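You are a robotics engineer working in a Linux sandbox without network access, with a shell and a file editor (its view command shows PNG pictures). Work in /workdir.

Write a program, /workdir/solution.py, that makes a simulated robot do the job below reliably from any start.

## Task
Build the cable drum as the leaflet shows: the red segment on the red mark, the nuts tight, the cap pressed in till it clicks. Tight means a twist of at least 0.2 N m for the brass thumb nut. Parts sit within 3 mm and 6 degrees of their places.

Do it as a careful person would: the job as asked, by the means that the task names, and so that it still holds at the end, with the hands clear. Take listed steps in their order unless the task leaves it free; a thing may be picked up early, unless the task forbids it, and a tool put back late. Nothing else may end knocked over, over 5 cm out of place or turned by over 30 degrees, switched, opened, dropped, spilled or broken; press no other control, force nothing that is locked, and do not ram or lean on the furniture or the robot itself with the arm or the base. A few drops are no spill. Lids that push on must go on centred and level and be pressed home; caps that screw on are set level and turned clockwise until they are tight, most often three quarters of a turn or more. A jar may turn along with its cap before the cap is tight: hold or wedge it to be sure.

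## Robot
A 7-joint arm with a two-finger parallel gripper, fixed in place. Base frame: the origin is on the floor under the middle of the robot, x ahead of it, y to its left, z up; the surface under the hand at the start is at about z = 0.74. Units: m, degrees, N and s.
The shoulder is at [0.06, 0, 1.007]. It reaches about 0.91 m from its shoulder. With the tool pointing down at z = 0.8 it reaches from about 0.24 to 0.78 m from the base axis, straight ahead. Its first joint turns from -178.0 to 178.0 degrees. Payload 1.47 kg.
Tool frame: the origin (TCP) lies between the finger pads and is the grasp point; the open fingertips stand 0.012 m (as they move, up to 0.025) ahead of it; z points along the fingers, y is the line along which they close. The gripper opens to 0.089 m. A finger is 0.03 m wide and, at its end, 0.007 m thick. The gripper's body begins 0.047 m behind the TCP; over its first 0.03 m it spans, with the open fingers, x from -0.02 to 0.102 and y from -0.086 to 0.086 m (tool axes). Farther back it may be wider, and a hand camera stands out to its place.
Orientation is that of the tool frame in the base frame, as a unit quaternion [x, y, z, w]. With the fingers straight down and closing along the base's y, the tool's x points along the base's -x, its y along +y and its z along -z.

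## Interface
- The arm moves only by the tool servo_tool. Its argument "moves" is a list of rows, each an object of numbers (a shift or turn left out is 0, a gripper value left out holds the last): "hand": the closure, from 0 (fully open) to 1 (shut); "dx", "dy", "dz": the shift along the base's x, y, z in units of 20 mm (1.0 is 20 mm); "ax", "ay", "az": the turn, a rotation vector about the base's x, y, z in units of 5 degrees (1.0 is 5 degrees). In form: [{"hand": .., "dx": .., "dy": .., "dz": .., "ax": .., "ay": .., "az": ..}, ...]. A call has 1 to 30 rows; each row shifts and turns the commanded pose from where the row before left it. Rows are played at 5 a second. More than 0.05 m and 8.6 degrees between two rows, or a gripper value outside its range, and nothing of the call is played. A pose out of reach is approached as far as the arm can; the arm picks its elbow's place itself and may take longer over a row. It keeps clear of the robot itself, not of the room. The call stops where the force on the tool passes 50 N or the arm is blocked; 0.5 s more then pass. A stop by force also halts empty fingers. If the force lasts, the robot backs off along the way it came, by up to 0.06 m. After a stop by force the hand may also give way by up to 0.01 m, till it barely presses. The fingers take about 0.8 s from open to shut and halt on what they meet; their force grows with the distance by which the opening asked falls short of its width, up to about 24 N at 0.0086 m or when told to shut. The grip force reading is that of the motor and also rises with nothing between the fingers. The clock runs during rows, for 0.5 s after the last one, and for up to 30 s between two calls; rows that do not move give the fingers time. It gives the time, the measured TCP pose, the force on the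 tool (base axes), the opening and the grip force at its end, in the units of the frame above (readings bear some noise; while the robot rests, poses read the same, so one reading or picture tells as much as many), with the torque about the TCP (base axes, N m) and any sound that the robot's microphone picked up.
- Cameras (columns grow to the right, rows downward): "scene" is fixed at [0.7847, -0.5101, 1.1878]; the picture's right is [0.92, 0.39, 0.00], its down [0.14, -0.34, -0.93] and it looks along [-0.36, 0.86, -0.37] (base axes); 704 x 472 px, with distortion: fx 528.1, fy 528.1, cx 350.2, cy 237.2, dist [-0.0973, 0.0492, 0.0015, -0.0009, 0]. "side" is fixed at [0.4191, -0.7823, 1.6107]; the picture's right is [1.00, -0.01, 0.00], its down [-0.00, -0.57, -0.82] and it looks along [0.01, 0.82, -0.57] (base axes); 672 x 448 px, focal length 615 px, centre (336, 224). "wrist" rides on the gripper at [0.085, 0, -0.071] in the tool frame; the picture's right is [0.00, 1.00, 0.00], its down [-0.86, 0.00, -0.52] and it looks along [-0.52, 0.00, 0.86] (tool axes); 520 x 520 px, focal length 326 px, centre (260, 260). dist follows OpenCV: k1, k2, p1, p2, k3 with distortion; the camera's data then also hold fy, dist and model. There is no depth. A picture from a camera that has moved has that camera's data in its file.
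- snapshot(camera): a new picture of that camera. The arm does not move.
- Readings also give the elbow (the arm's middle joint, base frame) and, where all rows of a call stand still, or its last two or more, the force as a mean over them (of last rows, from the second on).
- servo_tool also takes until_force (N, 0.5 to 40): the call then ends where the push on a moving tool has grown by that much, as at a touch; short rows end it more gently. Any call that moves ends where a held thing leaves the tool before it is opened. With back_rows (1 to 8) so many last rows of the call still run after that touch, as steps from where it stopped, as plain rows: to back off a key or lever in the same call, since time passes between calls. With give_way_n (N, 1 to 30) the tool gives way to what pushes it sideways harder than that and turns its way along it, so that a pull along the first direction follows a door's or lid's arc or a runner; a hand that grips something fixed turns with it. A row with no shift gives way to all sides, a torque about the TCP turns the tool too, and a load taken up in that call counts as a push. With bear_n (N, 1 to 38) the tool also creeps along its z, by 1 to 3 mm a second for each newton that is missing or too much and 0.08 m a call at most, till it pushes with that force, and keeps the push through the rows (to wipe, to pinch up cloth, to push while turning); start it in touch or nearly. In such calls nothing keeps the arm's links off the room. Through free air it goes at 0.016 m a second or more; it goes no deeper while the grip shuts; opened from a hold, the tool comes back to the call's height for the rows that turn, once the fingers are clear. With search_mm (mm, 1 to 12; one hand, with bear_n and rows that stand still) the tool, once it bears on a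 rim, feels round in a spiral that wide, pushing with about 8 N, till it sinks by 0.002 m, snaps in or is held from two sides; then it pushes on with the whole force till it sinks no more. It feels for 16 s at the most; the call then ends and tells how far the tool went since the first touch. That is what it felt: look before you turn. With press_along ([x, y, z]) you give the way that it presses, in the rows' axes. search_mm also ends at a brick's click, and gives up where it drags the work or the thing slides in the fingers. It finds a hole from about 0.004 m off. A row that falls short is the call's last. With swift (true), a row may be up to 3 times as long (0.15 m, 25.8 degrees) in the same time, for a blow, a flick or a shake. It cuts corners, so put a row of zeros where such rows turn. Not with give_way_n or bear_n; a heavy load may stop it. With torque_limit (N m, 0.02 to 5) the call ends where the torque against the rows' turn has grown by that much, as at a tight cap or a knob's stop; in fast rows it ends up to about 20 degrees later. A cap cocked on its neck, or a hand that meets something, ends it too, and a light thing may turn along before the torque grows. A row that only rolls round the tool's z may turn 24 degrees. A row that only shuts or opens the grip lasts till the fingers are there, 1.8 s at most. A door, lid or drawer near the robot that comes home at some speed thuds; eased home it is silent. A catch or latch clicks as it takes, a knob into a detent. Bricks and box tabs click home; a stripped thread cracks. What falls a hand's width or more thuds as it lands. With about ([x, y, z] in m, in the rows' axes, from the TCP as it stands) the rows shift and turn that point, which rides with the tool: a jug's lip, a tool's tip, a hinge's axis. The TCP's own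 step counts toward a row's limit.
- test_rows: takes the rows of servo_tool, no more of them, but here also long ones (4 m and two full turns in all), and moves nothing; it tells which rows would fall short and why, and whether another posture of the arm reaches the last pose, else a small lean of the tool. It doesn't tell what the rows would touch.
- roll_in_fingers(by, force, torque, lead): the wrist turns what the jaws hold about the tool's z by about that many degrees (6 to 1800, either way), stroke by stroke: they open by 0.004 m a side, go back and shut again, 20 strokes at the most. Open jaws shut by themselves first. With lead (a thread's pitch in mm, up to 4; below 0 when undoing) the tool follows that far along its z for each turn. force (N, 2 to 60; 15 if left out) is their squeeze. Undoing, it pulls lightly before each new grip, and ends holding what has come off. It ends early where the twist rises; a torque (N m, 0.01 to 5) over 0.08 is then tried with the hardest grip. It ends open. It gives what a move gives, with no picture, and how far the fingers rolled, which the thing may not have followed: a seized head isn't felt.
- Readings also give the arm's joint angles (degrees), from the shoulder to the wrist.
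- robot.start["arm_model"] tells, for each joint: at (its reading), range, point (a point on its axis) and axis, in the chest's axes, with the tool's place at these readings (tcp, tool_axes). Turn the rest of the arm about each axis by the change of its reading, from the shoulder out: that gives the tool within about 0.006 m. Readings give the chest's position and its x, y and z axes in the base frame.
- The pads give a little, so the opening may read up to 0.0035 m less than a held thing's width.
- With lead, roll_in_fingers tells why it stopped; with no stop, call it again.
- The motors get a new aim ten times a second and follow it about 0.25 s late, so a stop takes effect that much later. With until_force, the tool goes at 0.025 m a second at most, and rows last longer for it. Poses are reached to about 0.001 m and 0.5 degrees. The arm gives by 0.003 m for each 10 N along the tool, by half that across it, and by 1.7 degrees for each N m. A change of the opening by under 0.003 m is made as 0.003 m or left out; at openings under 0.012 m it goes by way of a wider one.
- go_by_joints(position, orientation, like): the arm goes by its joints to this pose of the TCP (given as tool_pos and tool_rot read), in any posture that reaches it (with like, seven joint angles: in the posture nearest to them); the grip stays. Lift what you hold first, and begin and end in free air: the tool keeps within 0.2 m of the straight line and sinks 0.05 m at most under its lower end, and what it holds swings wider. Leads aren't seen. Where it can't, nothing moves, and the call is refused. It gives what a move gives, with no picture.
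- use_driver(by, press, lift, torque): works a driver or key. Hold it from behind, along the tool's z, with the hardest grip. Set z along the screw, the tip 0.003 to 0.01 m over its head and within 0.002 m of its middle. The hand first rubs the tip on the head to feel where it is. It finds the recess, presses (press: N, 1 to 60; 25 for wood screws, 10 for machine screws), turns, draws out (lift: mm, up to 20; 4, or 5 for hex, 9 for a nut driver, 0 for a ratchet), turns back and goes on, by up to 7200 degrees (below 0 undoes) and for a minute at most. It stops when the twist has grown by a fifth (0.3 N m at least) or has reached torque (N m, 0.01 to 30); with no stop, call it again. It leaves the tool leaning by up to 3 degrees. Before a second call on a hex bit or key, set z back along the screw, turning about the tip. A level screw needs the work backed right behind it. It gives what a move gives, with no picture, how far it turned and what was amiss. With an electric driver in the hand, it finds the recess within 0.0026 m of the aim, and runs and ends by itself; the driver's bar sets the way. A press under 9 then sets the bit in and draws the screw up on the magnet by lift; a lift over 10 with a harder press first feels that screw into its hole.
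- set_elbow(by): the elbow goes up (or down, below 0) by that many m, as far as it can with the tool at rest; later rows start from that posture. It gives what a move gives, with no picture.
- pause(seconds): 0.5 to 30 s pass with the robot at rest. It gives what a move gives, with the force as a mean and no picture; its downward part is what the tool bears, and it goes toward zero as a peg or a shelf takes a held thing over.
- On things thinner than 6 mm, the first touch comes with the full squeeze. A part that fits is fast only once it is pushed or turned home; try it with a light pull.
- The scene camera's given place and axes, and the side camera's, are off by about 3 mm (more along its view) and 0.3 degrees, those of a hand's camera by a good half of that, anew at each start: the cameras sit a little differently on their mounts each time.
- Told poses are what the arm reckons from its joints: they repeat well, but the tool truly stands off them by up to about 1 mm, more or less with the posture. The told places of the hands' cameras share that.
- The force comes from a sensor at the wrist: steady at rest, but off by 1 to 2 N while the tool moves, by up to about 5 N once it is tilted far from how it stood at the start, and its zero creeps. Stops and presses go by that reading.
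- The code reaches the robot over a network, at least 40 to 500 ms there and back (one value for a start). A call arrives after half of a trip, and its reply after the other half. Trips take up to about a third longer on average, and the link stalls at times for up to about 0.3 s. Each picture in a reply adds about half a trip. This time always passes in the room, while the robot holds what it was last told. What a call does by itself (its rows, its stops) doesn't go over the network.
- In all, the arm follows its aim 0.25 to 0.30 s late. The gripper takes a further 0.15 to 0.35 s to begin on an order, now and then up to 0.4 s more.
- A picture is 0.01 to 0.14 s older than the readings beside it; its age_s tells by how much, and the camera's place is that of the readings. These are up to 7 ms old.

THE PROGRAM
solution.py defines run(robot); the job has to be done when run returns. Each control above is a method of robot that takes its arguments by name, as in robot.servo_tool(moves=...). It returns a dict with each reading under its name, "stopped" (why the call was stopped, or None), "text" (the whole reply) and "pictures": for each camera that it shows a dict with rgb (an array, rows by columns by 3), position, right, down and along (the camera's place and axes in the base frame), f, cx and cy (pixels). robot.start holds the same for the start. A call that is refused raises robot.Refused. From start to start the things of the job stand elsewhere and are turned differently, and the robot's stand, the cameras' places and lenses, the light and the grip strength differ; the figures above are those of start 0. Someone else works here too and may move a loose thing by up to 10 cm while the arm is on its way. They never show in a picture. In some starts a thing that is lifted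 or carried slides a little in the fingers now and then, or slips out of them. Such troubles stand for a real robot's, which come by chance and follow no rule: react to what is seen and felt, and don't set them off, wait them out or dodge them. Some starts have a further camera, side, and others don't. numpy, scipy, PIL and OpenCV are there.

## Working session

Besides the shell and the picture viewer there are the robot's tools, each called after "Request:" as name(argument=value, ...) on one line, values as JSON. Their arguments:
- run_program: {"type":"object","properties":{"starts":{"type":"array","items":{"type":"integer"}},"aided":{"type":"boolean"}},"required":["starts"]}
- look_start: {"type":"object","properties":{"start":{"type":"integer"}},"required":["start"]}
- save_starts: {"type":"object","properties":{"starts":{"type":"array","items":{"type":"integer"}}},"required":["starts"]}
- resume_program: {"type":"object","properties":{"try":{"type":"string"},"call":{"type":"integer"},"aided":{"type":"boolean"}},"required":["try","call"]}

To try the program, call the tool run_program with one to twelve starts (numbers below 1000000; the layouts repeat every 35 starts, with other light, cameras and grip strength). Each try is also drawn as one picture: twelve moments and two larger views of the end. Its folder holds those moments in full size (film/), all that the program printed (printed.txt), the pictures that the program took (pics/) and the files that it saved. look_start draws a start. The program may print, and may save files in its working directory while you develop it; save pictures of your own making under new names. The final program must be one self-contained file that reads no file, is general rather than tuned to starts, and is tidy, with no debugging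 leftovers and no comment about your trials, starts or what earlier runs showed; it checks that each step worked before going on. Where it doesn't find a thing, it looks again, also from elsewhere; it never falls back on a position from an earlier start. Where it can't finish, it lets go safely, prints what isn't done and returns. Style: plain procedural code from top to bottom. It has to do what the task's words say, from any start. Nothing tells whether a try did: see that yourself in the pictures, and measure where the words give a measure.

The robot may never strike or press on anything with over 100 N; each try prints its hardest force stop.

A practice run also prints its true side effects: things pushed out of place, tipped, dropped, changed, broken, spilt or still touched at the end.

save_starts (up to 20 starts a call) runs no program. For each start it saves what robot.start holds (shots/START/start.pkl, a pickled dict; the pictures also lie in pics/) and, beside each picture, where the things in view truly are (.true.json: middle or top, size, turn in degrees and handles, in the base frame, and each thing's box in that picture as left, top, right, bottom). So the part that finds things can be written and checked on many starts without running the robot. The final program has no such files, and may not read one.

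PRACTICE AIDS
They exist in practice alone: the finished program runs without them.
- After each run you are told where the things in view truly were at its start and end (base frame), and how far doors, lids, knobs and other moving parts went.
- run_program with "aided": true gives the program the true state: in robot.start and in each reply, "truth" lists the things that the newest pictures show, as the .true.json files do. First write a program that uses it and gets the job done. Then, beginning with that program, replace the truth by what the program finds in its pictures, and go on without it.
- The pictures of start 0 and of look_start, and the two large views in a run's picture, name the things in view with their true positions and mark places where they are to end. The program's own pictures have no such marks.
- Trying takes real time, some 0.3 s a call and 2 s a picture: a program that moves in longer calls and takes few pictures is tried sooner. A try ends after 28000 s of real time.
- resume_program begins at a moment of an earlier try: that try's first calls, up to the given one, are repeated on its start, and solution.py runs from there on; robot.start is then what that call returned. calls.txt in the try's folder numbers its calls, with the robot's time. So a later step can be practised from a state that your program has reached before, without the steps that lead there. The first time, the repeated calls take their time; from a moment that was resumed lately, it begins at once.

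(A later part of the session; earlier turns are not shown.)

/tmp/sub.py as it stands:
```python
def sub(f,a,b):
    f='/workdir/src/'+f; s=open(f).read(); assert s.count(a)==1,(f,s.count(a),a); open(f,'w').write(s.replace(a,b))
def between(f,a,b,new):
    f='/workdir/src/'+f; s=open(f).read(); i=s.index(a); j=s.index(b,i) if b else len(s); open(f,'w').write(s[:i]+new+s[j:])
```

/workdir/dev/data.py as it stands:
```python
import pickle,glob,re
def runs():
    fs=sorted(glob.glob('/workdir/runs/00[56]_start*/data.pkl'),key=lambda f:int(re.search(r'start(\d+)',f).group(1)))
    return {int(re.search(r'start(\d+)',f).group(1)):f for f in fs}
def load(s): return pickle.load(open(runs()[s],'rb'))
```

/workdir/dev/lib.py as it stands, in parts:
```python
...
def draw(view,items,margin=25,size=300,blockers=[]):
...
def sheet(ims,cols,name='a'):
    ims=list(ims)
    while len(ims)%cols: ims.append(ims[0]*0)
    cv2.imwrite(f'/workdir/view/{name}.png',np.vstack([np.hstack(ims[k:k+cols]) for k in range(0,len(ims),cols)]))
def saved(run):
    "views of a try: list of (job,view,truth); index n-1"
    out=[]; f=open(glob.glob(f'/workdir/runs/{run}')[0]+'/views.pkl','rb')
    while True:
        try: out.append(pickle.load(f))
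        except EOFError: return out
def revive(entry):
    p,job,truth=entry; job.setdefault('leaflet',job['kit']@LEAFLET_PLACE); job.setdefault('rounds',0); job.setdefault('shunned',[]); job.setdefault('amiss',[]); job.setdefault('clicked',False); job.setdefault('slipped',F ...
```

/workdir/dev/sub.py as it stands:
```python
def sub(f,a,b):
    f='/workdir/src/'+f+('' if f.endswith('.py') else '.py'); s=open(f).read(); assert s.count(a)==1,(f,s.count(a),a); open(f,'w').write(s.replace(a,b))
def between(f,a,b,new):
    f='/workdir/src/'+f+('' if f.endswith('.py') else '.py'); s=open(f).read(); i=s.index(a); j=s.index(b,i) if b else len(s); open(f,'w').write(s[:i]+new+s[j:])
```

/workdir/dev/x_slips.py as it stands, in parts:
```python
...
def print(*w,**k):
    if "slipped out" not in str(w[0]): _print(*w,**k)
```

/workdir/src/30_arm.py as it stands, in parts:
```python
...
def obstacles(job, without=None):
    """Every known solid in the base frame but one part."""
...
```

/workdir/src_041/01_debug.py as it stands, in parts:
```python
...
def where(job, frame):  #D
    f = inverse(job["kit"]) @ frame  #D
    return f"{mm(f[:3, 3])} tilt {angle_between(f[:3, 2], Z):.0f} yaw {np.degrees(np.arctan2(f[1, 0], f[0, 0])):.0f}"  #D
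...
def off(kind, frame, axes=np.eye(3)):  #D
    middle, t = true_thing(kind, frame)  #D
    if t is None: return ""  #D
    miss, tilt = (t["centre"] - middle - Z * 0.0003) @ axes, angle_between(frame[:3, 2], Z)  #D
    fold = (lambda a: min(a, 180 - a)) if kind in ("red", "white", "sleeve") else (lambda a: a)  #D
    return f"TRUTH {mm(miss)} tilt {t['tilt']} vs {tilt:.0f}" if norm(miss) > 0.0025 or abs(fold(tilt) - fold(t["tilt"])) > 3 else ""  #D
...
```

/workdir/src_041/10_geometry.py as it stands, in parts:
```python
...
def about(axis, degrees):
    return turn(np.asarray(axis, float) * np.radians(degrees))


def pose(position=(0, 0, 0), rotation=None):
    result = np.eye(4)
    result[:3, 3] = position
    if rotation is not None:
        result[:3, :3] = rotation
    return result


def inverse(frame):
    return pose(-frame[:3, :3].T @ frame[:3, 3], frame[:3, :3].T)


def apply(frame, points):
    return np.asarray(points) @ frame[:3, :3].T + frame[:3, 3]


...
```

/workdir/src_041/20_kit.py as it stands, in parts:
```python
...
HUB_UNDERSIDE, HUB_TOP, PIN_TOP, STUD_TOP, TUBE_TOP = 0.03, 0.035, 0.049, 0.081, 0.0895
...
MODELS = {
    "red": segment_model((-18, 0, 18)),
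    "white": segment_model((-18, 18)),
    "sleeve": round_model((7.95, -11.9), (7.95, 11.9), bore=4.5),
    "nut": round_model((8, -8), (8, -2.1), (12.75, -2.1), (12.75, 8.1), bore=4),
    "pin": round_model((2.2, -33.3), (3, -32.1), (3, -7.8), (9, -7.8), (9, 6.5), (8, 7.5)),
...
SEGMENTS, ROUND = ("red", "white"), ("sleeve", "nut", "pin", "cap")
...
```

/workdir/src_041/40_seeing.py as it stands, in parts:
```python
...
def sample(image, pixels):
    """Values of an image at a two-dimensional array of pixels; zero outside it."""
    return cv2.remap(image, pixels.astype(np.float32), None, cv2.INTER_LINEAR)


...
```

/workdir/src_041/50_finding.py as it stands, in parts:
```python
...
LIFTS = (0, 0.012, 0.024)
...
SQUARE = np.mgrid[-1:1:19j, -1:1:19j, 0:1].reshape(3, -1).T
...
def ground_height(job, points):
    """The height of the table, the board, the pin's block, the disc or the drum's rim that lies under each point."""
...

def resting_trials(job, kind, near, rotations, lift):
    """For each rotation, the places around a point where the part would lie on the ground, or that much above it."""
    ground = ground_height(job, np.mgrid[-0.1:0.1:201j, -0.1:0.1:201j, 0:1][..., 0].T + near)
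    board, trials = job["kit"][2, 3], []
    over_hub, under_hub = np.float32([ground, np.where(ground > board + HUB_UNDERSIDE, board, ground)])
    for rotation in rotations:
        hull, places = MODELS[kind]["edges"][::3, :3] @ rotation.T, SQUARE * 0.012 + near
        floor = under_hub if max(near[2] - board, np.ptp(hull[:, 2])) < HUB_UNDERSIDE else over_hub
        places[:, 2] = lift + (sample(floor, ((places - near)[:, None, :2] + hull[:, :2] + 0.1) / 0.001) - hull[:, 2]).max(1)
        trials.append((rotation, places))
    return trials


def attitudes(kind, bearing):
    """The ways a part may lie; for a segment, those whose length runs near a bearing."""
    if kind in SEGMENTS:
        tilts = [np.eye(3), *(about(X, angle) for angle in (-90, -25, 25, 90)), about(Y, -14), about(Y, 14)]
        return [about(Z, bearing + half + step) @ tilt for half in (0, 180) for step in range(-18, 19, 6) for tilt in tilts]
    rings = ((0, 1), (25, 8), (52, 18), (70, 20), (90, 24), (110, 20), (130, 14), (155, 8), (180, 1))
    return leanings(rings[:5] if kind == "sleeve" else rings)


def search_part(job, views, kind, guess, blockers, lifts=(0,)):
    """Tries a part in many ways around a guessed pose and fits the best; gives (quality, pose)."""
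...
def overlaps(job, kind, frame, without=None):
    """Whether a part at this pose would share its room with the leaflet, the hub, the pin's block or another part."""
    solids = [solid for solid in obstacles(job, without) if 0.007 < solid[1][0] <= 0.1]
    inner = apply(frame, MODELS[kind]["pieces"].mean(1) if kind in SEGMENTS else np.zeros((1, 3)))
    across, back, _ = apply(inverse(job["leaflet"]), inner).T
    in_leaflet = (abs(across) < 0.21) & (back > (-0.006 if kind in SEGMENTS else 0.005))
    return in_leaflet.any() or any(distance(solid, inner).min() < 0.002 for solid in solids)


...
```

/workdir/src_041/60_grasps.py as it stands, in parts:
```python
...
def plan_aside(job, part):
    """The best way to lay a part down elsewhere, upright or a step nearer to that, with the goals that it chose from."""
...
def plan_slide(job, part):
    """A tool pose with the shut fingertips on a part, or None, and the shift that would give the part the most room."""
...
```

```bash
cd /workdir && awk '$1>=1400 && $1<=2300' runs/041_start397/log.txt | cut -c1-200 | head -70; awk '$1>=1000 && $1<=1900' runs/041_start385/log.txt | grep -v "call\|seed"| cut -c1-200 | head -50
```

```text
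1401   twist 0.28 28.6
1405   seated [168] 0.75 [0.2 -0.9 -0.1 | 0.0 0.0 -0.0] 
1405 STEP pin 222
1413 anchor [1.8 0.0 64.0] tilt 0 yaw -0 [1.8 0.0 -7.5]
1421  inspect pin [171, 172] 0.66 [221.6 -131.2 33.5] tilt 0 yaw 45 moved [-0.2 -0.0 0.1] 
1421  plan (0.38, 'w18 t0 c0.1 g16', '[0.9 -83.0 94.6] tilt 180 yaw 75')
1430  last look 173 0.63 [0.3 -0.5 1.2 | -0.0 0.0 0.0] 
1435  gripped 0.0176 [-0.2 -0.3 -0.5 | 0.4 0.1 -0.0] [0.7, 0.0, -0.3]
1439  lifted [222.2 -131.3 34.6] tilt 0 yaw 135 to [222.6 -80.1 82.3] tilt 0 yaw 135
1439 PRACTICE SLIP
1441    travel failed True [-52.4 51.9 -4.2 | -0.0 0.2 -0.1] [36.2, 13.7, 1.5, 115.2, -1.0, 51.2, -51.7] [ 46.  13.   0. 116.  -0.  50. -44.]
1441   carry failed False
1441  DROPPED [74.4 -82.4 124.3] tilt 180 yaw 135
1451    seed pin 0.76 [-18.0 -44.0 0.0] [174, 175] 0.38
1451    seed pin 0.66 [60.0 1.0 0.0] [174] 0.35
1451    seed pin 0.59 [84.0 -68.0 0.0] [175, 174] 0.5
1451    seed pin 0.54 [243.0 -140.0 0.0] [174] 0.29
1451    seed pin 0.43 [-354.0 -215.0 0.0] [175] 0.27
1495    seed pin 0.76 [87.0 -68.0 0.0] [183] 0.68
1495   found pin 0.68 [84.1 -68.9 14.5] tilt 180 yaw 45 TRUTH [3.2 3.3 -6.7] tilt 180 vs 180
1507 anchor [2.0 -0.2 63.9] tilt 0 yaw -0 [1.9 -0.2 -7.6]
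1518  inspect pin [189, 190] 0.36 [83.8 -64.9 9.0] tilt 90 yaw 91 moved [2.7 3.0 -5.5] TRUTH [9.8 -8.7 11.7] tilt 180 vs 90
1518  plan None
1518  slide [96.4 -77.5 39.1] tilt 168 yaw 135 [7.8 -29.0 -0.0]
1537       call 722   F [0.6, -1.1, -0.4] {'stopped': 'row 16: touch'}
1540       call 723  {'bear_n': 6} F [2.1, 2.8, 6.3] {}
1551 anchor [1.8 -0.2 63.9] tilt 0 yaw -0 [1.7 -0.2 -7.6]
1564  inspect pin [193, 194] 0.45 [82.5 -61.3 9.0] tilt 90 yaw 61 moved [16.6 29.5 -0.0] TRUTH [3.5 -12.6 11.7] tilt 180 vs 90
1564    seed pin 0.73 [84.0 -65.0 0.0] [193, 194] 0.45
1564    seed pin 0.61 [-12.0 -47.0 0.0] [194] 0.41
1564    seed pin 0.52 [39.0 -68.0 0.0] [194] 0.44
1564    seed pin 0.36 [9.0 -56.0 0.0] [194] 0.4
1564    seed pin 0.29 [105.0 -74.0 0.0] [193, 194] 0.27
1564    seed pin 0.23 [-18.0 34.0 0.0] [194] 0.15
1564    seed pin 0.22 [-30.0 -56.0 0.0] [194] 0.43
1564    seed pin 0.16 [6.0 19.0 0.0] [194] 0.1
1620    seed pin 0.58 [252.0 -137.0 0.0] [204, 205, 203] 0.17
1620    seed pin 0.39 [-537.0 -206.0 0.0] [199] 0.29
1620    seed pin 0.29 [3.0 -80.0 0.0] [202] 0.23
1620    seed pin 0.27 [-570.0 -215.0 0.0] [197] 0.25
1620    seed pin 0.22 [-519.0 -194.0 0.0] [199] 0.21
1620    seed pin 0.21 [333.0 -131.0 0.0] [205, 204] 0.14
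1620    seed pin 0.2 [273.0 -131.0 0.0] [204, 205, 203] 0.22
1659    seed pin 0.76 [-33.0 -44.0 0.0] [210, 212, 211] 0.37
1659    seed pin 0.67 [-24.0 52.0 0.0] [210, 211] 0.2
1659    seed pin 0.64 [54.0 10.0 0.0] [210] 0.62
1659   found pin 0.62 [44.3 16.4 120.9] tilt 10 yaw 44 TRUTH [-27.6 -79.9 -87.5] tilt 180 vs 10
1681 anchor [2.0 -0.2 63.9] tilt 0 yaw -0 [1.9 -0.2 -7.6]
1691  inspect pin [219, 220] 0.21 [55.2 3.8 73.6] tilt 160 yaw -90 moved [-1.3 -16.6 -47.3] TRUTH [-29.6 -62.0 -65.0] tilt 180 vs 160
1691    seed pin 0.66 [-27.0 52.0 0.0] [219, 220] 0.31
1691    seed pin 0.61 [60.0 1.0 0.0] [220, 219] 0.21
1691    seed pin 0.55 [84.0 -65.0 0.0] [220] 0.34
1691    seed pin 0.54 [114.0 -137.0 0.0] [219] 0.16
1691    seed pin 0.54 [147.0 -194.0 0.0] [219] 0.28
1691    seed pin 0.54 [207.0 -5.0 0.0] [219] 0.24
1736       call 807 go_by_joints  F [0.2, -0.2, -0.6] {}
1746    seed pin 0.73 [87.0 -65.0 0.0] [229] 0.54
1746    seed pin 0.56 [255.0 -143.0 0.0] [230, 231] 0.29
1746    seed pin 0.5 [192.0 -26.0 0.0] [228] 0.29
1746    seed pin 0.44 [249.0 -38.0 0.0] [231] 0.27
1746    seed pin 0.25 [342.0 -143.0 0.0] [230, 231] 0.17
1746    seed pin 0.25 [297.0 -26.0 0.0] [230, 231] 0.14
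1746   found pin 0.54 [82.8 -62.9 14.3] tilt 63 yaw 25 TRUTH [-3.9 -9.2 12.3] tilt 180 vs 63
1763       call 820 go_by_joints  F [0.2, -0.4, -0.7] {}
1765 anchor [1.7 -0.3 63.8] tilt 0 yaw 0 [1.7 -0.3 -7.7]
1778  inspect pin [234, 235] 0.39 [81.8 -61.1 9.0] tilt 90 yaw 91 moved [0.5 2.0 -5.3] TRUTH [9.5 -9.8 11.7] tilt 180 vs 90
1778  plan None
1778  slide False [7.8 -29.0 -0.0]
1795 anchor [1.9 0.0 63.9] tilt 0 yaw -0 [1.8 0.0 -7.6]
1832    seed pin 0.83 [87.0 -65.0 0.0] [246] 0.45
1002   seated [100] 0.76 [0.0 -0.9 -0.0 | 0.0 0.0 0.0] 
1002 STEP pin 70
1010 anchor [0.0 -0.3 63.7] tilt 0 yaw -1 [-0.7 -0.3 -7.8]
1018  inspect pin [103, 104] 0.73 [335.1 -137.8 35.7] tilt 0 yaw 45 moved [-0.2 0.2 -0.2] 
1018  plan (0.44, 'w18 t0 c0.4 g16', '[-0.3 -83.2 92.6] tilt 180 yaw 60')
1024  last look 105 0.68 [-0.0 0.0 0.1 | -0.0 -0.0 -0.0] 
1030  gripped 0.0176 [-0.2 0.4 0.2 | -0.1 -0.2 0.0] [0.0, 0.7, 0.2]
1030 PRACTICE SLIP
1031  lifted [335.1 -137.8 35.9] tilt 0 yaw 0 to [334.6 -138.2 71.7] tilt 0 yaw 0
1031  DROPPED [335.1 -138.1 92.6] tilt 180 yaw 0
1042   found pin 0.74 [335.3 -138.3 35.9] tilt 0 yaw 45 
1052 anchor [-0.2 -0.3 63.5] tilt 0 yaw -1 [-1.0 -0.3 -8.0]
1060  inspect pin [110, 111] 0.73 [335.1 -138.3 35.7] tilt 0 yaw 45 moved [-0.2 0.2 -0.1] 
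1060  plan (0.44, 'w18 t0 c0.4 g16', '[-0.5 -83.1 92.6] tilt 180 yaw 105')
1066  last look 112 0.7 [-0.3 -0.0 -0.1 | -0.0 0.0 0.0] 
1071  gripped 0.0176 [-0.8 0.7 -0.5 | -0.1 -0.1 0.3] [-0.1, 0.7, 0.6]
1075  lifted [334.9 -138.5 35.7] tilt 0 yaw -30 to [334.7 -80.1 82.4] tilt 0 yaw -30
1075 PRACTICE SLIP
1078    travel failed True [-102.3 101.6 -25.9 | 0.3 0.1 6.1] [48.0, 14.4, -32.7, 112.5, 9.1, 55.7, 77.6] [ 33.   6.   0. 126.   0.  48.  94.]
1078   carry failed False
1078  DROPPED [144.6 -82.5 150.0] tilt 180 yaw -21
1091   found pin 0.58 [119.1 -96.6 9.0] tilt 90 yaw 102 
1100 anchor [-0.1 -0.3 63.4] tilt 0 yaw -1 [-0.9 -0.3 -8.1]
1112  inspect pin [117, 118] 0.55 [119.3 -96.9 9.2] tilt 90 yaw 102 moved [-0.1 -0.3 0.1] 
1112  plan (4.45, 'w18 t70 c0.3 g16', '[21.3 -83.1 91.4] tilt 110 yaw 180')
1119  last look 119 0.64 [-0.0 0.2 0.3 | 0.0 0.0 0.3] 
1124  gripped 0.0176 [0.3 0.1 -0.5 | -0.4 -0.1 -0.1] [0.2, 0.2, 0.1]
1126  lifted [119.1 -96.8 9.5] tilt 90 yaw -169 to [118.8 -96.8 45.3] tilt 90 yaw -169
1126 PRACTICE SLIP
1127    travel failed True [-63.4 80.0 -14.7 | 95.0 -73.4 114.5] [44.2, 26.5, -38.0, 102.1, 31.5, 77.0, 21.0] [   7.   40.    0.   95.   48.   99. -146.]
1127   carry failed False
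1127  DROPPED [123.2 -94.5 124.9] tilt 158 yaw 19
1136   found pin 0.6 [184.0 -93.7 8.9] tilt 90 yaw -89 
1144 anchor [0.1 -0.2 63.2] tilt 0 yaw -1 [-0.8 -0.2 -8.3]
1152  inspect pin [124, 125] 0.56 [183.5 -93.5 9.0] tilt 90 yaw -88 moved [-0.2 0.5 0.1] 
1152  plan (5.06, 'w18 t-70 c3.2 g16', '[20.6 -88.7 91.4] tilt 110 yaw -15')
1158  last look 126 0.53 [-0.2 0.1 -0.2 | 0.0 0.0 0.1] 
1163  gripped 0.0176 [-0.2 0.4 -0.0 | 0.2 0.2 -0.1] [-0.7, 1.3, 0.6]
1165  lifted [183.4 -93.6 8.8] tilt 90 yaw -4 to [183.1 -93.3 44.3] tilt 90 yaw -4
1165 PRACTICE SLIP
1167    travel failed True [-77.8 89.3 -14.7 | 48.0 49.8 -0.9] [52.4, 15.3, -37.2, 117.0, 12.9, 51.1, 51.7] [ 7. 40.  0. 95. 48. 99. 34.]
1167   carry failed False
1167  DROPPED [139.5 -91.0 124.7] tilt 179 yaw 2
1180   found pin 0.55 [209.8 -91.6 9.0] tilt 90 yaw -90 TRUTH [0.5 2.4 1.0] tilt 91 vs 90
1196 anchor [-0.1 -0.3 63.2] tilt 0 yaw -1 [-1.0 -0.2 -8.3]
1207  inspect pin [131, 132] 0.52 [209.5 -90.9 9.0] tilt 90 yaw -86 moved [0.3 0.7 -0.0] 
1207  plan (4.5, 'w18 t70 c0.3 g16', '[21.2 -83.1 91.4] tilt 110 yaw 180')
1222  last look 133 0.65 [0.1 -0.2 0.5 | -0.0 -0.0 -0.1] 
1227  gripped 0.0176 [0.1 0.8 -0.4 | 0.2 0.0 0.4] [-0.6, 0.7, 1.2]
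1228  lifted [209.7 -91.0 9.5] tilt 90 yaw -180 to [209.3 -92.2 44.6] tilt 90 yaw -180
```

```bash
cd /workdir && cat src/60_grasps.py; cat dev/x_slips.py
```

```text
# ---------------------------------------------------------------- planning grasps

SEGMENT_SKIN = skin(MODELS["white"]["solids"][0], 0.003)


def symmetries(kind):
    """The turns that leave a part as it is."""
    spins = [about(Z, angle) for angle in range(0, 360, 15)] if kind in ROUND else [np.eye(3)]
    flips = [np.eye(3), about(Y, 180)] if kind in (*SEGMENTS, "sleeve") else [np.eye(3)]
    return np.array([pose(rotation=spin @ flip) for flip in flips for spin in spins])


def squared_up(kind, frame):
    """The same pose of a round part, spun so that its x axis is level."""
    axis = frame[:3, 2]
    if kind not in ROUND or abs(axis[2]) > 0.999:
        return frame
    level = unit(np.cross(Z, axis))
    return pose(frame[:3, 3], np.c_[level, np.cross(axis, level), axis])


def make_hold(frame, width, tilt, aside, depth, cost):
    """Fingers that close along a frame's y on its origin, which lies aside of their middle and behind their tips."""
    tool = frame @ pose(rotation=tool_rotation(0, tilt)) @ pose((-aside, 0, depth - fingertip(width)))
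    return {"tool": tool, "width": width, "tilt": tilt, "cost": cost, "tip": np.eye(4), "gaps": (0.016, 0.008)}


def skewed(hold, frame, axis, degrees):
    """The hold for fingers that come askew and wide open, so that closing them turns a segment about an axis of a frame."""
    rise = frame[:3, 2] * 0.012 * norm(np.cross(axis, Z)) * abs(np.sin(np.radians(degrees)))
    tip = shifted(frame @ pose(rotation=about(axis, degrees)) @ inverse(frame), rise)
    x, y, z = apply(inverse(tip @ hold["tool"]), SEGMENT_SKIN).T
    gap = round(2 * abs(y[(abs(x) < 0.016) & (z < 0.026)]).max(initial=0.012) - hold["width"], 3)
    cost = hold["cost"] + 3 + abs(degrees) / 5
    if rise.any():
        # The higher finger has to reach well down its side of the segment, or it would slide over the top.
        across = apply(inverse(frame), SEGMENT_SKIN)[:, 1]
        bite = fingertip(hold["width"]) - max(z[(abs(x) < 0.01) & (side * across > 0.009)].min(initial=1) for side in (-1, 1))
        cost += max(0.009 - bite, 0) * 600 if bite > 0.0045 else np.inf
    return dict(hold, tip=tip, gaps=(gap + 0.012, gap + 0.007), cost=cost)


def round_holds(width, low, high, tilts):
    """Holds across a cylinder, rated by how much of its length the pads touch."""
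    holds, heights = [], np.arange(low, high, 0.0005)
    for tilt in tilts:
        asides = (0,) if tilt % 180 == 0 else (-0.01, -0.005, 0, 0.005, 0.01)
        for aside, depth in itertools.product(asides, np.arange(-0.008, 0.0081, 0.002)):
            hold = make_hold(pose((0, 0, (low + high) / 2)), width, tilt, aside, depth, 0)
            x, _, z = apply(inverse(hold["tool"]), heights[:, None] * Z).T
            touch = ((abs(x) < 0.015) & (z < fingertip(width))).sum() * 0.0005
            if touch >= 0.0055:
                untouched = max(min(0.016, high - low) - touch, 0)
                holds.append(dict(hold, cost=untouched * 120 + abs(aside) * 30 + abs(depth - 0.004) * 20))
    return holds


def end_holds(length, middle):
    """Holds of a round part by its two end faces."""
    frame = pose((0, 0, middle), np.c_[Y, Z, X])
    return [make_hold(frame, length, 0, aside, depth, 1.5 - depth * 100 + abs(aside) * 60)
            for aside in (0, -0.005, 0.005, -0.01, 0.01) for depth in (-0.002, 0.002, 0.005)]


def shank_holds():
    """Holds of the pin by the end of its shank, with its head clear of the fingers."""
    head = spheres_on(MODELS["pin"]["solids"][-2:], 0.003, 0)[:, :3]
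    return [dict(hold, cost=hold["cost"] + 2) for hold in round_holds(0.006, -0.0335, -0.0215, range(-170, 180, 20))
            if min(distance(solid, head).min() for solid in placed(finger_solids(0.006), hold["tool"])) > 0.002]


def segment_holds():
    """Holds across the rim of a segment, and across its flat faces for one that lies on its side."""
    holds, skews = [], (-32, -25, -18, -10, 10, 18, 25, 32)
    for angle, side, tilt in itertools.product((0, -7, 7, -14, 14), (0, 180), (0, -7, 7, -15, 15, -25, 25, 38)):
        frame = pose((0, -RIM_RADIUS, 0), about(Z, angle)) @ pose((0, RIM_RADIUS - 0.0008, 0), about(Z, side))
        upper_half = (-0.0023 - 0.015 * abs(np.sin(np.radians(tilt)))) / np.cos(np.radians(tilt))
        for depth in (0.005, 0, -0.004, upper_half):
            cost = abs(angle) / 16 + abs(tilt) / 30 + (0.005 - depth) * 100 + 2 * (depth < -0.005)
            hold = make_hold(frame, 0.0236, tilt, 0, depth, cost)
            holds.append(hold)
            if angle == 0 and depth >= 0:
                holds += [skewed(hold, frame, X, skew) for skew in skews]
            if abs(angle) != 7 and abs(tilt) > 20 and depth in (0, upper_half):
                holds += [skewed(hold, frame, Z, skew) for skew in skews]
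    for angle, over, tilt, depth in itertools.product((0, -18, 18), (-90, 90), (0, -15, 15, -30, 30, 45), (0.005, 0.001, -0.003)):
        frame = pose(polar(RIM_RADIUS - 0.001, 90 + angle) - Y * RIM_RADIUS, about(X, over))
        hold = make_hold(frame, 0.024, tilt, 0, depth, 1 + abs(angle) / 12 + abs(tilt) / 40 + (0.005 - depth) * 80)
        holds += [hold] + [skewed(hold, frame, axis, skew) for skew in skews for axis in ((X,) if angle else (X, Z))]
    return [hold for hold in holds if np.isfinite(hold["cost"])]


def cheek_holds():
    """Holds of the cheek by its boss."""
    holds = []
    for spin, tilt in itertools.product(range(0, 360, 15), (0, -8, 8, -15, 15)):
        depth = 0.0055 - 0.015 * abs(np.sin(np.radians(tilt)))
        holds.append(make_hold(pose((0, 0, 0.0075), about(Z, spin)), 0.0456, tilt, 0, depth, abs(tilt) / 12))
    return holds


HOLDS = {
    "red": segment_holds(),
    "white": segment_holds(),
    "sleeve": round_holds(0.016, -0.012, 0.012, range(-90, 91, 10)) + end_holds(0.024, 0),
    "nut": round_holds(0.0254, -0.002, 0.008, range(-180, 180, 10)) + end_holds(0.016, 0),
    "pin": round_holds(0.018, -0.0075, 0.0075, range(-180, 180, 10)) + shank_holds() + end_holds(0.041, -0.013),
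    "cap": round_holds(0.032, -0.005, 0.005, range(-180, 180, 10)) + end_holds(0.02, -0.005),
    "cheek": cheek_holds(),
}
RELEASE_GAP = 0.007


def hand_corners(opening):
    """A few outermost points of the hand, for a first quick test of room."""
    corners = np.vstack([skin(solid, 1) for solid in finger_solids(opening)[:4] + finger_solids(opening)[-2:] + HAND_BODY])
    return np.c_[corners, np.full(len(corners), 0.0005)]


def rough_costs(job, tools, width, solids):
    """A first cost of many tool poses: the arm's strain and the lean of the hand, infinite where it cannot be."""
    cost = np.where(tools[:, 2, 2] < -0.3, 1 + tools[:, 2, 2] + 2 * tools[:, 2, 1] ** 2 + shunning(job, tools), np.inf)
    usable = np.flatnonzero(np.isfinite(cost))
    for first in range(0, len(usable), 2000):
        batch = usable[first:first + 2000]
        batch = batch[clearance(tools[batch], hand_corners(width + RELEASE_GAP), np.zeros((len(batch), 0, 3)), solids) >= 0]
        free = cost[batch]
        cost[usable[first:first + 2000]] = np.inf
        if len(batch):
            cost[batch] = free + strain(*solve_arm(job, tools[batch])[:2])
    return cost


def approach_pose(tool):
    """The pose drawn back along the fingers."""
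    return tool @ pose((0, 0, -0.04))


def hand_cost(job, tool, width, gap, solids):
    """The cost of coming to a pose with open fingers, closing them there, and going up with a load, or the reverse."""
    way = [tool, tool @ pose((0, 0, -0.015)), approach_pose(tool)]
    opened = rate_poses(job, way, hand_spheres(width + gap), solids).max()
    if np.isinf(opened):
        return opened
    way_up = [tool, shifted(tool, Z * 0.015), shifted(tool, Z * 0.035)]
    return max(opened, rate_poses(job, way_up, hand_spheres(width), solids).max())


def best_of(job, tools, costs, width, gaps, solids, count=6):
    """Of tool poses with rough costs, the cheapest that passes the full test, as (cost, index, gap)."""
    best = (np.inf, None, None)
    for index in np.argsort(costs)[:count]:
        for rank, gap in enumerate(gaps):
            cost = costs[index] + 0.5 * rank
            if cost < best[0]:
                cost += hand_cost(job, tools[index], width, gap, solids)
            if cost < best[0]:
                best = (cost, index, gap)
    return best


def plan_move(job, part, goals, holds):
    """The best way to take a part and bring it to one of the goals, given as (pose, cost); None if there is none."""
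    kind, solids = part["kind"], obstacles(job, part)
    sources, (targets, target_costs) = squared_up(kind, part["pose"]) @ symmetries(kind), map(np.array, zip(*goals))
    options, plans = [], []
    for width in {hold["width"] for hold in holds}:
        group = [hold for hold in holds if hold["width"] == width]
        tools = np.array([sources @ hold["tip"] @ hold["tool"] for hold in group])
        options += zip(group, tools, rough_costs(job, tools.reshape(-1, 4, 4), width, solids).reshape(len(group), -1))
    for hold, tools, costs in sorted(options, key=lambda option: option[0]["cost"] + option[2].min()):
        if hold["cost"] + costs.min() >= min([plan["cost"] - 0.3 for plan in plans], default=np.inf):
            break
        place_costs = target_costs + rough_costs(job, targets @ hold["tool"], hold["width"], solids)
        if hold["cost"] + costs.min() + place_costs.min() >= min([plan["cost"] - 0.3 for plan in plans], default=np.inf):
            continue
        pick_cost, source, gap = best_of(job, tools, costs, hold["width"], hold["gaps"], solids)
        if np.isfinite(pick_cost):
            place_cost, target, _ = best_of(job, targets @ hold["tool"], place_costs, hold["width"], (RELEASE_GAP,), solids)
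            if np.isfinite(place_cost):
                plans.append({"cost": hold["cost"] + pick_cost + place_cost, "hold": hold, "gap": gap,
                              "source": sources[source], "target": targets[target]})
    return min(plans, key=lambda plan: plan["cost"], default=None)


def plan_placing(job, goals):
    """The best of the goals for the part as it sits in the hand, as the part's pose; None if there is none."""
    solids, width = obstacles(job), round(job["reading"]["opening"], 3)
    targets, costs = map(np.array, zip(*goals))
    tools = targets @ inverse(job["grip"])
    costs = costs + rough_costs(job, tools, width, solids)
    costs += [angle_between(tool[:3, 0], tool_pose(job)[:3, 0]) / 400 for tool in tools]
    cost, index, _ = best_of(job, tools, costs, width, (RELEASE_GAP,), solids, 60)
    return targets[index] if np.isfinite(cost) else None


def free_spots(job, part, room):
    """A few places on the board or the table with room around them, within easy reach and away from the edge."""
    cells = CELLS[::4, ::4].reshape(-1, 3)
    points = apply(job["kit"], cells)
    board, table = (flat_distance("box", solid[1], *(cells - solid[3][:3, 3])[:, :2].T) for solid in (BOARD, TABLE))
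    points[:, 2] = job["kit"][2, 3] + np.where(board < 0, 0, TABLE_TOP)
    standing = [solid for solid in obstacles(job, part) if solid[1] not in (BOARD[1], TABLE[1])]
    space = np.min([distance(solid, points + Z * 0.012) for solid in standing], 0)
    reach = norm((points - job["arm"]["shoulder"])[:, :2], axis=1)
    cost = abs(reach - 0.48) * 6 + np.maximum(room + 0.04 - space, 0) * 30 + norm(points - part["pose"][:3, 3], axis=1)
    cost += np.maximum(TABLE_FRONT + 0.13 - cells[:, 1], 0) * 15
    cost[(space < room) | (abs(board) < room * 0.7) | (table > -room - 0.015)] = np.inf
    spots = []
    while len(spots) < 4 and np.isfinite(cost.min()):
        spots.append((points[cost.argmin()], cost.min() * 0.3))
        cost[norm(points - spots[-1][0], axis=1) < 0.07] = np.inf
    return spots


# For each kind, the tilts at which it may be let go, as (tilt it settles at, tilts), the most useful attitude first.
RESTS = {"red": [(0, (0,)), (0, (30, 40))], "white": [(0, (0,)), (0, (30, 40))], "cheek": [(0, (0,))],
         "sleeve": [(0, (0, 15)), (90, (90, 70))], "nut": [(0, (0, 12, 24)), (90, (90, 102, 55))],
         "cap": [(0, (0, 12, 24)), (90, (80, 100))], "pin": [(90, (90, 75, 105, 60, 120))]}


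def resting_goals(job, part, settled, tilts):
    """Goals that set a part down at free spots, or let it go just over them; a lying part points away from the robot."""
    kind, goals = part["kind"], []
    if kind == "cheek":
        return [(job["kit"] @ CHEEK_REST @ pose(rotation=about(Z, yaw)), 0) for yaw in range(0, 360, 30)]
    for spot, cost in free_spots(job, part, 0.055 if kind in SEGMENTS else 0.035):
        inward = (job["arm"]["shoulder"] - spot) * [1, 1, 0]
        for yaw, tilt in itertools.product(range(0, 360, 20), {side * tilt for tilt in tilts for side in (-1, 1)}):
            rotation = about(Z, yaw) @ about(X if kind in SEGMENTS else Y, tilt)
            awkward = abs(abs(tilt) - settled) / 20 + (angle_between(rotation[:, 2] * [1, 1, 0], inward) / 90 if settled else 0)
            lowest = (MODELS[kind]["edges"][:, :3] @ rotation[2]).min()
            goals += [(pose(spot + Z * (gap - lowest), rotation), cost + awkward + gap * 250) for gap in (0, 0.003, 0.007)]
    return goals


def plan_aside(job, part):
    """The best way to lay a part down elsewhere, upright or a step nearer to that, with the goals that it chose from."""
    best = (np.inf, None, None)
    for rank, rest in enumerate(RESTS[part["kind"]]):
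        goals = resting_goals(job, part, *rest)
        plan = plan_move(job, part, goals, HOLDS[part["kind"]]) if best[0] > 4 * rank + 1 else None
        if plan: log(" aside plan", (round(float(plan["cost"]), 2), show_hold(plan["hold"]), where(job, plan["target"])))  #D
        if plan and plan["cost"] + 4 * rank < best[0]:
            best = (plan["cost"] + 4 * rank, plan, goals)
    return best[1:]


def plan_slide(job, part):
    """A tool pose with the shut fingertips on a part, or None, and the shift that would give the part the most room."""
    solids, body = obstacles(job, part), apply(part["pose"], MODELS[part["kind"]]["edges"][:, :3])
    standing = [solid for solid in solids if solid[3][2, 3] + solid[2] > body[:, 2].min() + 0.004]
    shifts = np.array([polar(0.03, bearing) for bearing in range(0, 360, 15)])
    room = sum(np.min([distance(solid, body + share * shifts[:, None]) for solid in standing], (0, 2)) for share in (0.3, 1))
    behind_edge = apply(inverse(job["kit"]), part["pose"][:3, 3] + shifts)[:, 1] - TABLE_FRONT
    shift = shifts[(room + 3 * np.minimum(behind_edge, 0.06)).argmax()]
    top = np.r_[part["pose"][:2, 3], body[:, 2].max()]
    tools = np.array([pose(top + share * shift, rotation) @ pose((aside, 0, -fingertip(0)))
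                      for rotation in LOOKING for share, aside in ((0, 0), (0.25, 0), (0, 0.013), (0, -0.013))])
    costs = sum(rough_costs(job, way, 0, solids) for way in (tools, pose(shift) @ tools)) + np.tile((0, 1, 1, 1), len(LOOKING))
    index = best_of(job, tools, costs + 10 * (1 + tools[:, 2, 2]), 0, (0.002,), solids, 40)[1]
    return None if index is None else tools[index], shift

# practice harness: lets parts go at random points of the carry
_command=command; SLIP={"part":None,"rows":None,"rng":None,"p":0.35}
def command(job,name,**a):
    if SLIP["rng"] is None: SLIP["rng"]=np.random.default_rng(int(job["robot"].start["pictures"]["wrist"]["rgb"].sum()))
    if job["held"] is not SLIP["part"]:
        SLIP["part"]=job["held"]; SLIP["rows"]=int(SLIP["rng"].integers(3,24)) if job["held"] and job["held"].get("drops",0)<2 and SLIP["rng"].random()<SLIP["p"] else None
    if SLIP["rows"] is not None and name=="servo_tool":
        if "until_force" in a or job["slipped"]: SLIP["rows"]=None
        elif edge_distance(job,tool_pose(job))<0.03: pass
        elif SLIP["rows"]<len(a["moves"]):
            k=max(SLIP["rows"]-2,0); moves=[dict(m) for m in a["moves"][:k+4]]; moves[k]["hand"]=float(1-(job["reading"]["opening"]+0.008)/OPEN)
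            SLIP["rows"]=None; job["held"]["drops"]=job["held"].get("drops",0)+1; log("PRACTICE SLIP")
            reply=_command(job,name,moves=moves); reply["stopped"]="left the tool"; job["slipped"]=True
            return reply
        else: SLIP["rows"]-=len(a["moves"])
    return _command(job,name,**a)
_print=print
def print(*w,**k):
    if "slipped out" not in str(w[0]): _print(*w,**k)
```

```bash
cd /workdir && cat dev/t_drops.py dev/t_views.py; cat src/40_seeing.py | sed -n 130,220p
```

```text
# t_drops.py make RUNS.. | test [kinds]: the two views after each drop; is the part found from them?
exec(open('/workdir/dev/lib.py').read())
import re
from multiprocessing import Pool
def make(pats):
    out=[]
    for d in sorted(sum((glob.glob(f'/workdir/runs/{p}*') for p in pats),[])):
        if not os.path.exists(d+'/views.pkl'): continue
        run=os.path.basename(d); S=saved(run); n=0; kind='sleeve'
        for l in open(d+'/log.txt'):
            m=re.search(r'(last look|  grip) (\d+) ',l)
            if m: n=int(m[2])
            if ' STEP' in l: kind=l.split()[2]
            if 'DROPPED' in l and kind!='cheek' and n+2<=len(S) and S[n][2]: out.append((run,kind,n+1,S[n:n+2]))
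    pickle.dump(out,open('/workdir/dev/drops.pkl','wb')); print(len(out))
def work(case):
    run,kind,n,entries=case; V=[]
    for e in entries: job,v=revive(e); V.append(v)
    LOG['truth']=V[0]['truth']+V[1]['truth']; out=[]
    for s,k,f in candidates(job,V,kind,(0,0.012)):
        mid,t=true_thing(kind,f); W=views_of(V,f[:3,3]+Z*.012,obstacles(job)) or V
        out.append((t is not None and norm(mid-t['centre'])<0.008,s,exactness(W,MODELS[kind],f,obstacles(job)),where(job,f)))
    return run,kind,n,out
if __name__=='__main__':
    if sys.argv[1]=='make': make(sys.argv[2:]); sys.exit()
    C=[c for c in pickle.load(open('/workdir/dev/drops.pkl','rb')) if c[1] in sys.argv[2:] or not sys.argv[2:]]
    R=Pool(2).map(work,C); ok=0
    for run,kind,n,out in R:
        T=max([o for o in out if o[0]],default=None); F=max([o for o in out if not o[0]],default=None)
        good=T and T[1]>.5 and (not F or F[1]<T[1]); ok+=bool(good)
        if not good or os.environ.get('ALL'): print(run[:3],run[9:],kind,n,'true',T and f'{T[1]:.2f} {T[2]:.2f}','false',F and f'{F[1]:.2f} {F[2]:.2f} {F[3]}')
    print(ok,'of',len(R))
# t_views.py kind RUN:a-b ...: candidates of a kind from a range of saved views, with the job as at the last of them
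exec(open('/workdir/dev/lib.py').read())
from multiprocessing import Pool
def work(a):
    kind=sys.argv[1]; run,r=a.split(':'); lo,hi=map(int,r.split('-')); S=saved(run); V=[]
    for e in S[lo-1:hi]: job,v=revive(e); V.append(v)
    LOG['truth']=sum((v['truth'] for v in V),[]); out=[]
    job['parts']=[p for p in job['parts'] if p['kind']!=kind or p['built']]; job['decoys']=[]
    for s,k,f in sorted(candidates(job,V,kind,(0,0.012)),key=lambda e:-e[0])[:5]:
        mid,t=true_thing(kind,f); out.append(('T' if t is not None and norm(mid-t['centre'])<0.008 else 'false')+f' {s:.2f} {mm(apply(inverse(job["kit"]),f[:3,3]))}')
    return a+' '+' | '.join(out)
if __name__=='__main__': print('\n'.join(Pool(2).map(work,sys.argv[2:])))

def robust_step(misses, weights, rates, stiffness, pull, reach):
    """The step that best explains the misses, held by springs toward a given step."""
    step = np.zeros(rates.shape[1])
    for scale in (reach, reach / 2, reach / 3, reach / 4):
        trust = weights / (1 + ((misses - rates @ step) / scale) ** 2)
        step = np.linalg.solve(rates.T @ (rates * trust[:, None]) + stiffness, rates.T @ (trust * misses) + stiffness @ pull)
    return step


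def fit(views, shape, frame, blockers, reaches, slack, axes=np.eye(3)):
    """Moves a model's pose onto the edges in the views; slack is how far it may be off along and about the axes."""
    guess, springs = frame, np.kron(np.eye(2), axes) * 2 / slack
    for reach in reaches:
        matches = [match_edges(view, shape, frame, blockers, reach) for view in views]
        misses, weights, points, gradients = map(np.concatenate, zip(*matches))
        rates = np.c_[gradients, np.cross(points - frame[:3, 3], gradients)]
        frame = nudged(frame, robust_step(misses, weights, rates, springs @ springs.T, difference(guess, frame), reach))
    return frame


def edge_quality(views, shape, frame, blockers):
    """The share of a model's edges in sight that the views confirm."""
    total, count = 0, 20
    for view in views:
        points, tangents = seen_edges(view, shape, frame, blockers)
        if len(points):
            total += edge_agreement(view, view["grain"], points[:, None], tangents[:, None]).sum()
            count += len(points)
    return total / count


def exactness(views, shape, frame, blockers):
    """The share of a model's edges in sight that lie within about a pixel of an edge in the views."""
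    misses, weights = np.hstack([match_edges(view, shape, frame, blockers, 3)[:2] for view in views])
    return weights @ np.exp(-misses ** 2) / (len(misses) + 5)


def calibrate(job, views):
    """Finds the hub's pose and the way the wrist camera sits on its mount from views of the hub."""
    stiffness = np.diag(4 / np.square([0.02, 0.02, 3e-4, 2e-5, 2e-5, 0.1] + [0.004] * 3 + [0.01] * 3 + [1e-4] * 3 * len(views)))
    offsets = np.zeros((len(views), 3))
    for reach in (12, 9, 7, 5, 4, 3, 2, 2):
        blocks = []
        for index, view in enumerate(views):
            view["camera"] = camera = shifted(view["told"] @ job["mount"], offsets[index])
            misses, weights, points, gradients = match_edges(view, HUB, job["kit"], [], reach)
            by_kit = np.c_[gradients, np.cross(points - job["kit"][:3, 3], gradients)]
            by_mount = np.c_[-gradients @ camera[:3, :3], np.cross(gradients, points - camera[:3, 3]) @ camera[:3, :3]]
            blocks.append(np.c_[misses, weights, by_kit, by_mount, np.kron(np.eye(len(views))[index], -gradients)])
        table, pull = np.vstack(blocks), np.r_[np.zeros(6), difference(np.eye(4), job["mount"]), -offsets.ravel()]
        pull[2] = TABLE_HEIGHT - TABLE_TOP - job["kit"][2, 3]
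        step = robust_step(table[:, 0], table[:, 1], table[:, 2:], stiffness, pull, reach)
        job["kit"], job["mount"] = nudged(job["kit"], step[:6]), job["mount"] @ nudged(np.eye(4), step[6:12])
        offsets += step[12:].reshape(-1, 3)
    quality = edge_quality(views, HUB, job["kit"], [])
    for view in views:
        view["camera"] = view["told"] @ job["mount"]
    return quality


# ---------------------------------------------------------------- looking

LOOKING = [tool_rotation(heading, tilt) for heading in range(0, 360, 15) for tilt in (-10, 0, 12, 25, 38, 50, 60)]


def viewpoint(job, target, away, wish, heading=None, without=None):
    """A free pose whose camera sees the target from a distance, as nearly as can be from the wished direction."""
    sight = job["camera_on_tool"][:3, :3] @ unit((0, -0.1, 1))
    tools = []
    for rotation, extra in itertools.product(LOOKING, (1, 1.25)):
        tools.append(pose(target - rotation @ (sight * away * extra + job["camera_on_tool"][:3, 3]), rotation))
    tools, now = np.array(tools), tool_pose(job)
    heading = now[:3, 0] if heading is None else heading
    cost = np.array([angle_between(-tool[:3, :3] @ sight, wish) / 12 + angle_between(tool[:3, 0], heading) / 90
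                     for tool in tools])
    cost += np.tile([0, 1], len(LOOKING)) + strain(*solve_arm(job, tools)[:2]) + shunning(job, tools)
    if without is not None:
        eyes, blockers = (tools @ job["camera_on_tool"])[:, :3, 3], obstacles(job, without)
        cost += np.where(hidden(eyes, target, blockers, -0.004), np.inf, 2 * hidden(eyes, target, blockers, 0.005))
    spheres, solids = moving_spheres(job) + [0, 0, 0, 0.008], obstacles(job)
    for index in np.argsort(cost)[:80]:
        if np.isfinite(cost[index] + rate_poses(job, tools[[index]], spheres, solids)[0]):
            return tools[index]
    return None


def look(job, target, away, wish=Z, heading=None, without=None):
    """Goes to look at a point; gives a list of the one view, or an empty list if it cannot be had."""
    goal = viewpoint(job, target, away, wish, heading, without)
    return [take_view(job)] if goal is not None and travel(job, goal) else []
```

```bash
cd /workdir && python3 - <<'E'
import pickle,collections
C=pickle.load(open('dev/drops.pkl','rb')); print(collections.Counter(c[0][:3] for c in C))
E
export OMP_NUM_THREADS=1; python3 dev/t_drops.py make 02[6-9] 03 04 && time SRC=src_041 python3 dev/t_drops.py test > /tmp/before.txt; tail -1 /tmp/before.txt
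```

```text
Counter({'033': 53, '039': 21, '028': 10, '032': 7, '035': 6, '030': 5, '037': 5, '038': 4, '029': 3})
165
136 of 165
real	4m53.180s
user	9m14.520s
sys	0m0.347s
```

```bash
cd /workdir && python3 - <<'E'
exec(open('/workdir/dev/sub.py').read())
sub('50_finding','''    across, back, _ = apply(inverse(job["leaflet"]), inner).T
    in_leaflet = (abs(across) < 0.21) & (back > (-0.006 if kind in SEGMENTS else 0.005))
    return in_leaflet.any() or any''','''    across, back, _ = apply(inverse(job["leaflet"]), frame[:3, 3])
    in_leaflet = abs(across) < 0.21 and back > (-0.004 if kind in SEGMENTS else 0.005)
    return in_leaflet or any''')
between('50_finding','def resting_trials','def attitudes','''def resting_trials(job, kind, near, rotations, lift):
    """For each rotation, the places around a point where the part would lie on the ground, or that much above it."""
    ground = np.float32(ground_height(job, np.mgrid[-0.1:0.1:201j, -0.1:0.1:201j, 0:1][..., 0].T + near))
    board, roof, trials = job["kit"][2, 3], job["kit"][2, 3] + HUB_UNDERSIDE, []
    for rotation in rotations:
        hull, places = MODELS[kind]["edges"][::3, :3] @ rotation.T, SQUARE * 0.012 + near
        floor = sample(ground, ((places - near)[:, None, :2] + hull[:, :2] + 0.1) / 0.001)
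        on_hub, under_hub = ((level - hull[:, 2]).max(1) for level in (floor, np.where(floor > roof, board, floor)))
        has_room = ((floor > roof) & (under_hub[:, None] + hull[:, 2] > roof)).mean(1) < 0.03
        places[:, 2] = lift + np.where(has_room & (near[2] < roof), under_hub, on_hub)
        trials.append((rotation, places))
    return trials


''')
E
grep -n -A6 "^def sample" src/*.py; export OMP_NUM_THREADS=1; python3 dev/t_views.py pin 041_start397:189-190 041_start397:193-194 041_start397:174-175 041_start397:234-235;  python3 dev/t_views.py white 041_start388:104-105 041_start388:69-70 041_start419:321-326; grep -n "DROPPED" -A14 runs/041_start419/log.txt | tail -42 | cut -c1-180
```

```text
src/40_seeing.py:46:def sample(image, pixels):
src/40_seeing.py-47-    """Values of an image at a two-dimensional array of pixels; zero outside it."""
src/40_seeing.py-48-    return cv2.remap(image, pixels.astype(np.float32), None, cv2.INTER_LINEAR)
src/40_seeing.py-49-
src/40_seeing.py-50-
src/40_seeing.py-51-def in_sight(view, points, blockers):
src/40_seeing.py-52-    """Which points lie in the picture with neither the hand nor any of the solids before them."""
041_start397:189-190 T 0.56 [83.5 -64.9 7.7]
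041_start397:193-194 T 0.61 [82.1 -60.7 7.7]
041_start397:174-175 T 0.50 [84.4 -65.1 7.6] | false 0.35 [58.4 -12.1 106.8] | false 0.29 [250.5 -142.5 30.6] | false 0.27 [-342.4 -210.7 -4.0]
041_start397:234-235 T 0.59 [81.8 -60.8 7.7]
041_start388:104-105 T 0.61 [-178.8 80.3 18.1]
041_start388:69-70 false 0.44 [-228.7 134.5 4.4] | false 0.43 [-80.1 86.3 22.1] | false 0.39 [-5.7 83.2 81.4] | false 0.38 [-115.4 75.2 17.8] | T 0.35 [-179.0 85.8 17.1]
041_start419:321-326 false 0.21 [271.7 -34.7 38.0]
72-219    seed white 0.24 [-90.0 109.0 0.0] [35, 36] 0.47
73-219    seed white 0.17 [15.0 79.0 0.0] [36, 35] 0.16
74-219    seed white 0.16 [-153.0 118.0 0.0] [35, 36] 0.4
75-219    seed white 0.15 [60.0 4.0 0.0] [36] 0.11
76-283    seed white 0.72 [-24.0 109.0 0.0] [37] 0.41
77-283    seed white 0.36 [-192.0 109.0 0.0] [37, 38, 40] 0.29
78-283    seed white 0.28 [30.0 109.0 0.0] [37] 0.36
79-283    seed white 0.28 [-396.0 -41.0 0.0] [40, 39, 38] 0.21
80-283    seed white 0.23 [-135.0 109.0 0.0] [37, 38] 0.5
81-283    seed white 0.23 [-390.0 -161.0 0.0] [41, 40, 39] 0.06
--
121:441  DROPPED [-22.2 -14.9 149.6] tilt 180 yaw 46
122-449   gone white 0.28 [-143.5 86.2 24.7] tilt 100 yaw 2 [66]
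123-449    seed white 0.8 [-192.0 28.0 0.0] [66, 67] 0.64
124-449    seed white 0.32 [66.0 106.0 0.0] [67, 66] 0.22
125-449    seed white 0.26 [-111.0 10.0 0.0] [66] 0.27
126-449    seed white 0.23 [-219.0 28.0 0.0] [66, 67] 0.61
127-449    seed white 0.17 [66.0 109.0 0.0] [67, 66] 0.2
128-449    seed white 0.17 [6.0 -29.0 0.0] [67, 66] 0.09
129-449    seed white 0.14 [-210.0 46.0 0.0] [66, 67] 0.25
130-449    seed white 0.14 [-42.0 82.0 0.0] [66] 0.14
131-449    seed white 0.13 [42.0 -29.0 0.0] [67, 66] 0.05
132-449   found white 0.64 [-184.1 20.7 12.1] tilt 0 yaw 151 
133-507       call 223 go_by_joints  F [0.7, -0.4, 0.9] {}
134-518    seed white 0.43 [-54.0 106.0 0.0] [68] 0.25
135-518    seed white 0.36 [345.0 -179.0 0.0] [77, 78] 0.25
--
157:612  DROPPED [-182.3 21.9 68.4] tilt 180 yaw -30
158-625    seed white 0.81 [-183.0 25.0 0.0] [93, 94] 0.77
159-625   found white 0.77 [-182.2 21.0 13.6] tilt 0 yaw 153 
160-635  inspect white [95, 96] 0.33 [21.1 115.2 18.9] tilt 90 yaw 3 moved [-22.1 39.2 -42.1] TRUTH [-10.8 19.1 -5.2] tilt 121 vs 90
161-635    seed white 0.79 [6.0 112.0 0.0] [95, 96] 0.34
162-635    seed white 0.38 [132.0 112.0 0.0] [96, 95] 0.3
163-635    seed white 0.19 [-87.0 112.0 0.0] [95, 96] 0.39
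164-689    seed white 0.47 [-183.0 112.0 0.0] [97] 0.42
165-689    seed white 0.46 [-72.0 112.0 0.0] [97] 0.34
166-689    seed white 0.32 [-240.0 121.0 0.0] [97, 98] 0.29
167-689    seed white 0.27 [297.0 -74.0 0.0] [106, 107] 0.17
168-689    seed white 0.25 [45.0 -83.0 0.0] [104] 0.23
169-689    seed white 0.22 [243.0 -80.0 0.0] [106] 0.22
170-689    seed white 0.21 [-273.0 163.0 0.0] [98] 0.05
171-689    seed white 0.2 [-396.0 -35.0 0.0] [100, 99, 98] 0.18
```

```bash
cd /workdir && cat > /tmp/a.py <<'E'
exec(open('/workdir/dev/lib.py').read())
S=saved('041_start419'); V=[]
for n in (95,96): job,v=revive(S[n-1]); V.append(v)
part=[p for p in job['parts'] if p['kind']=='white' and not p['built']]
for p in part: print(where(job,p['pose']))
part=min(part,key=lambda p:norm(apply(inverse(job['kit']),p['pose'][:3,3])-[0,.12,0]))
B=obstacles(job,part); guess=job['kit']@pose((0.006,.112,.007))
s,f=search_part(job,V,'white',guess,B,LIFTS); print(s,where(job,f),off('white',f))
def attitudes(kind,bearing):
    tilts = [np.eye(3), *(about(X, angle) for angle in (-90,-58, -25, 25,58, 90)), about(Y, -14), about(Y, 14)]
    return [about(Z, bearing + half + step) @ tilt for half in (0, 180) for step in range(-18, 19, 6) for tilt in tilts]
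s,g=search_part(job,V,'white',guess,B,LIFTS); print(s,where(job,g),off('white',g),overlaps(job,'white',g,part))
sheet([draw(v,[(MODELS['white'],x)],40,400,B) for x in (f,g) for v in V],4)
part['pose']=g; print(plan_aside(job,part)[0]); t,sh=plan_slide(job,part); print(t is not None and where(job,t),sh@job['kit'][:3,:3])
E
python3 /tmp/a.py
```

```text
[64.5 103.0 61.0] tilt 63 yaw 178
[-182.2 21.0 13.6] tilt 0 yaw 153
0.3350660502910614 [5.4 115.3 19.5] tilt 90 yaw -178 TRUTH [0.2 7.9 -5.9] tilt 121 vs 90
0.40237137794494626 [0.5 117.9 5.4] tilt 59 yaw -176  False
None
[0.5 117.9 56.1] tilt 180 yaw 15 [ 0.03 -0.    0.  ]
```

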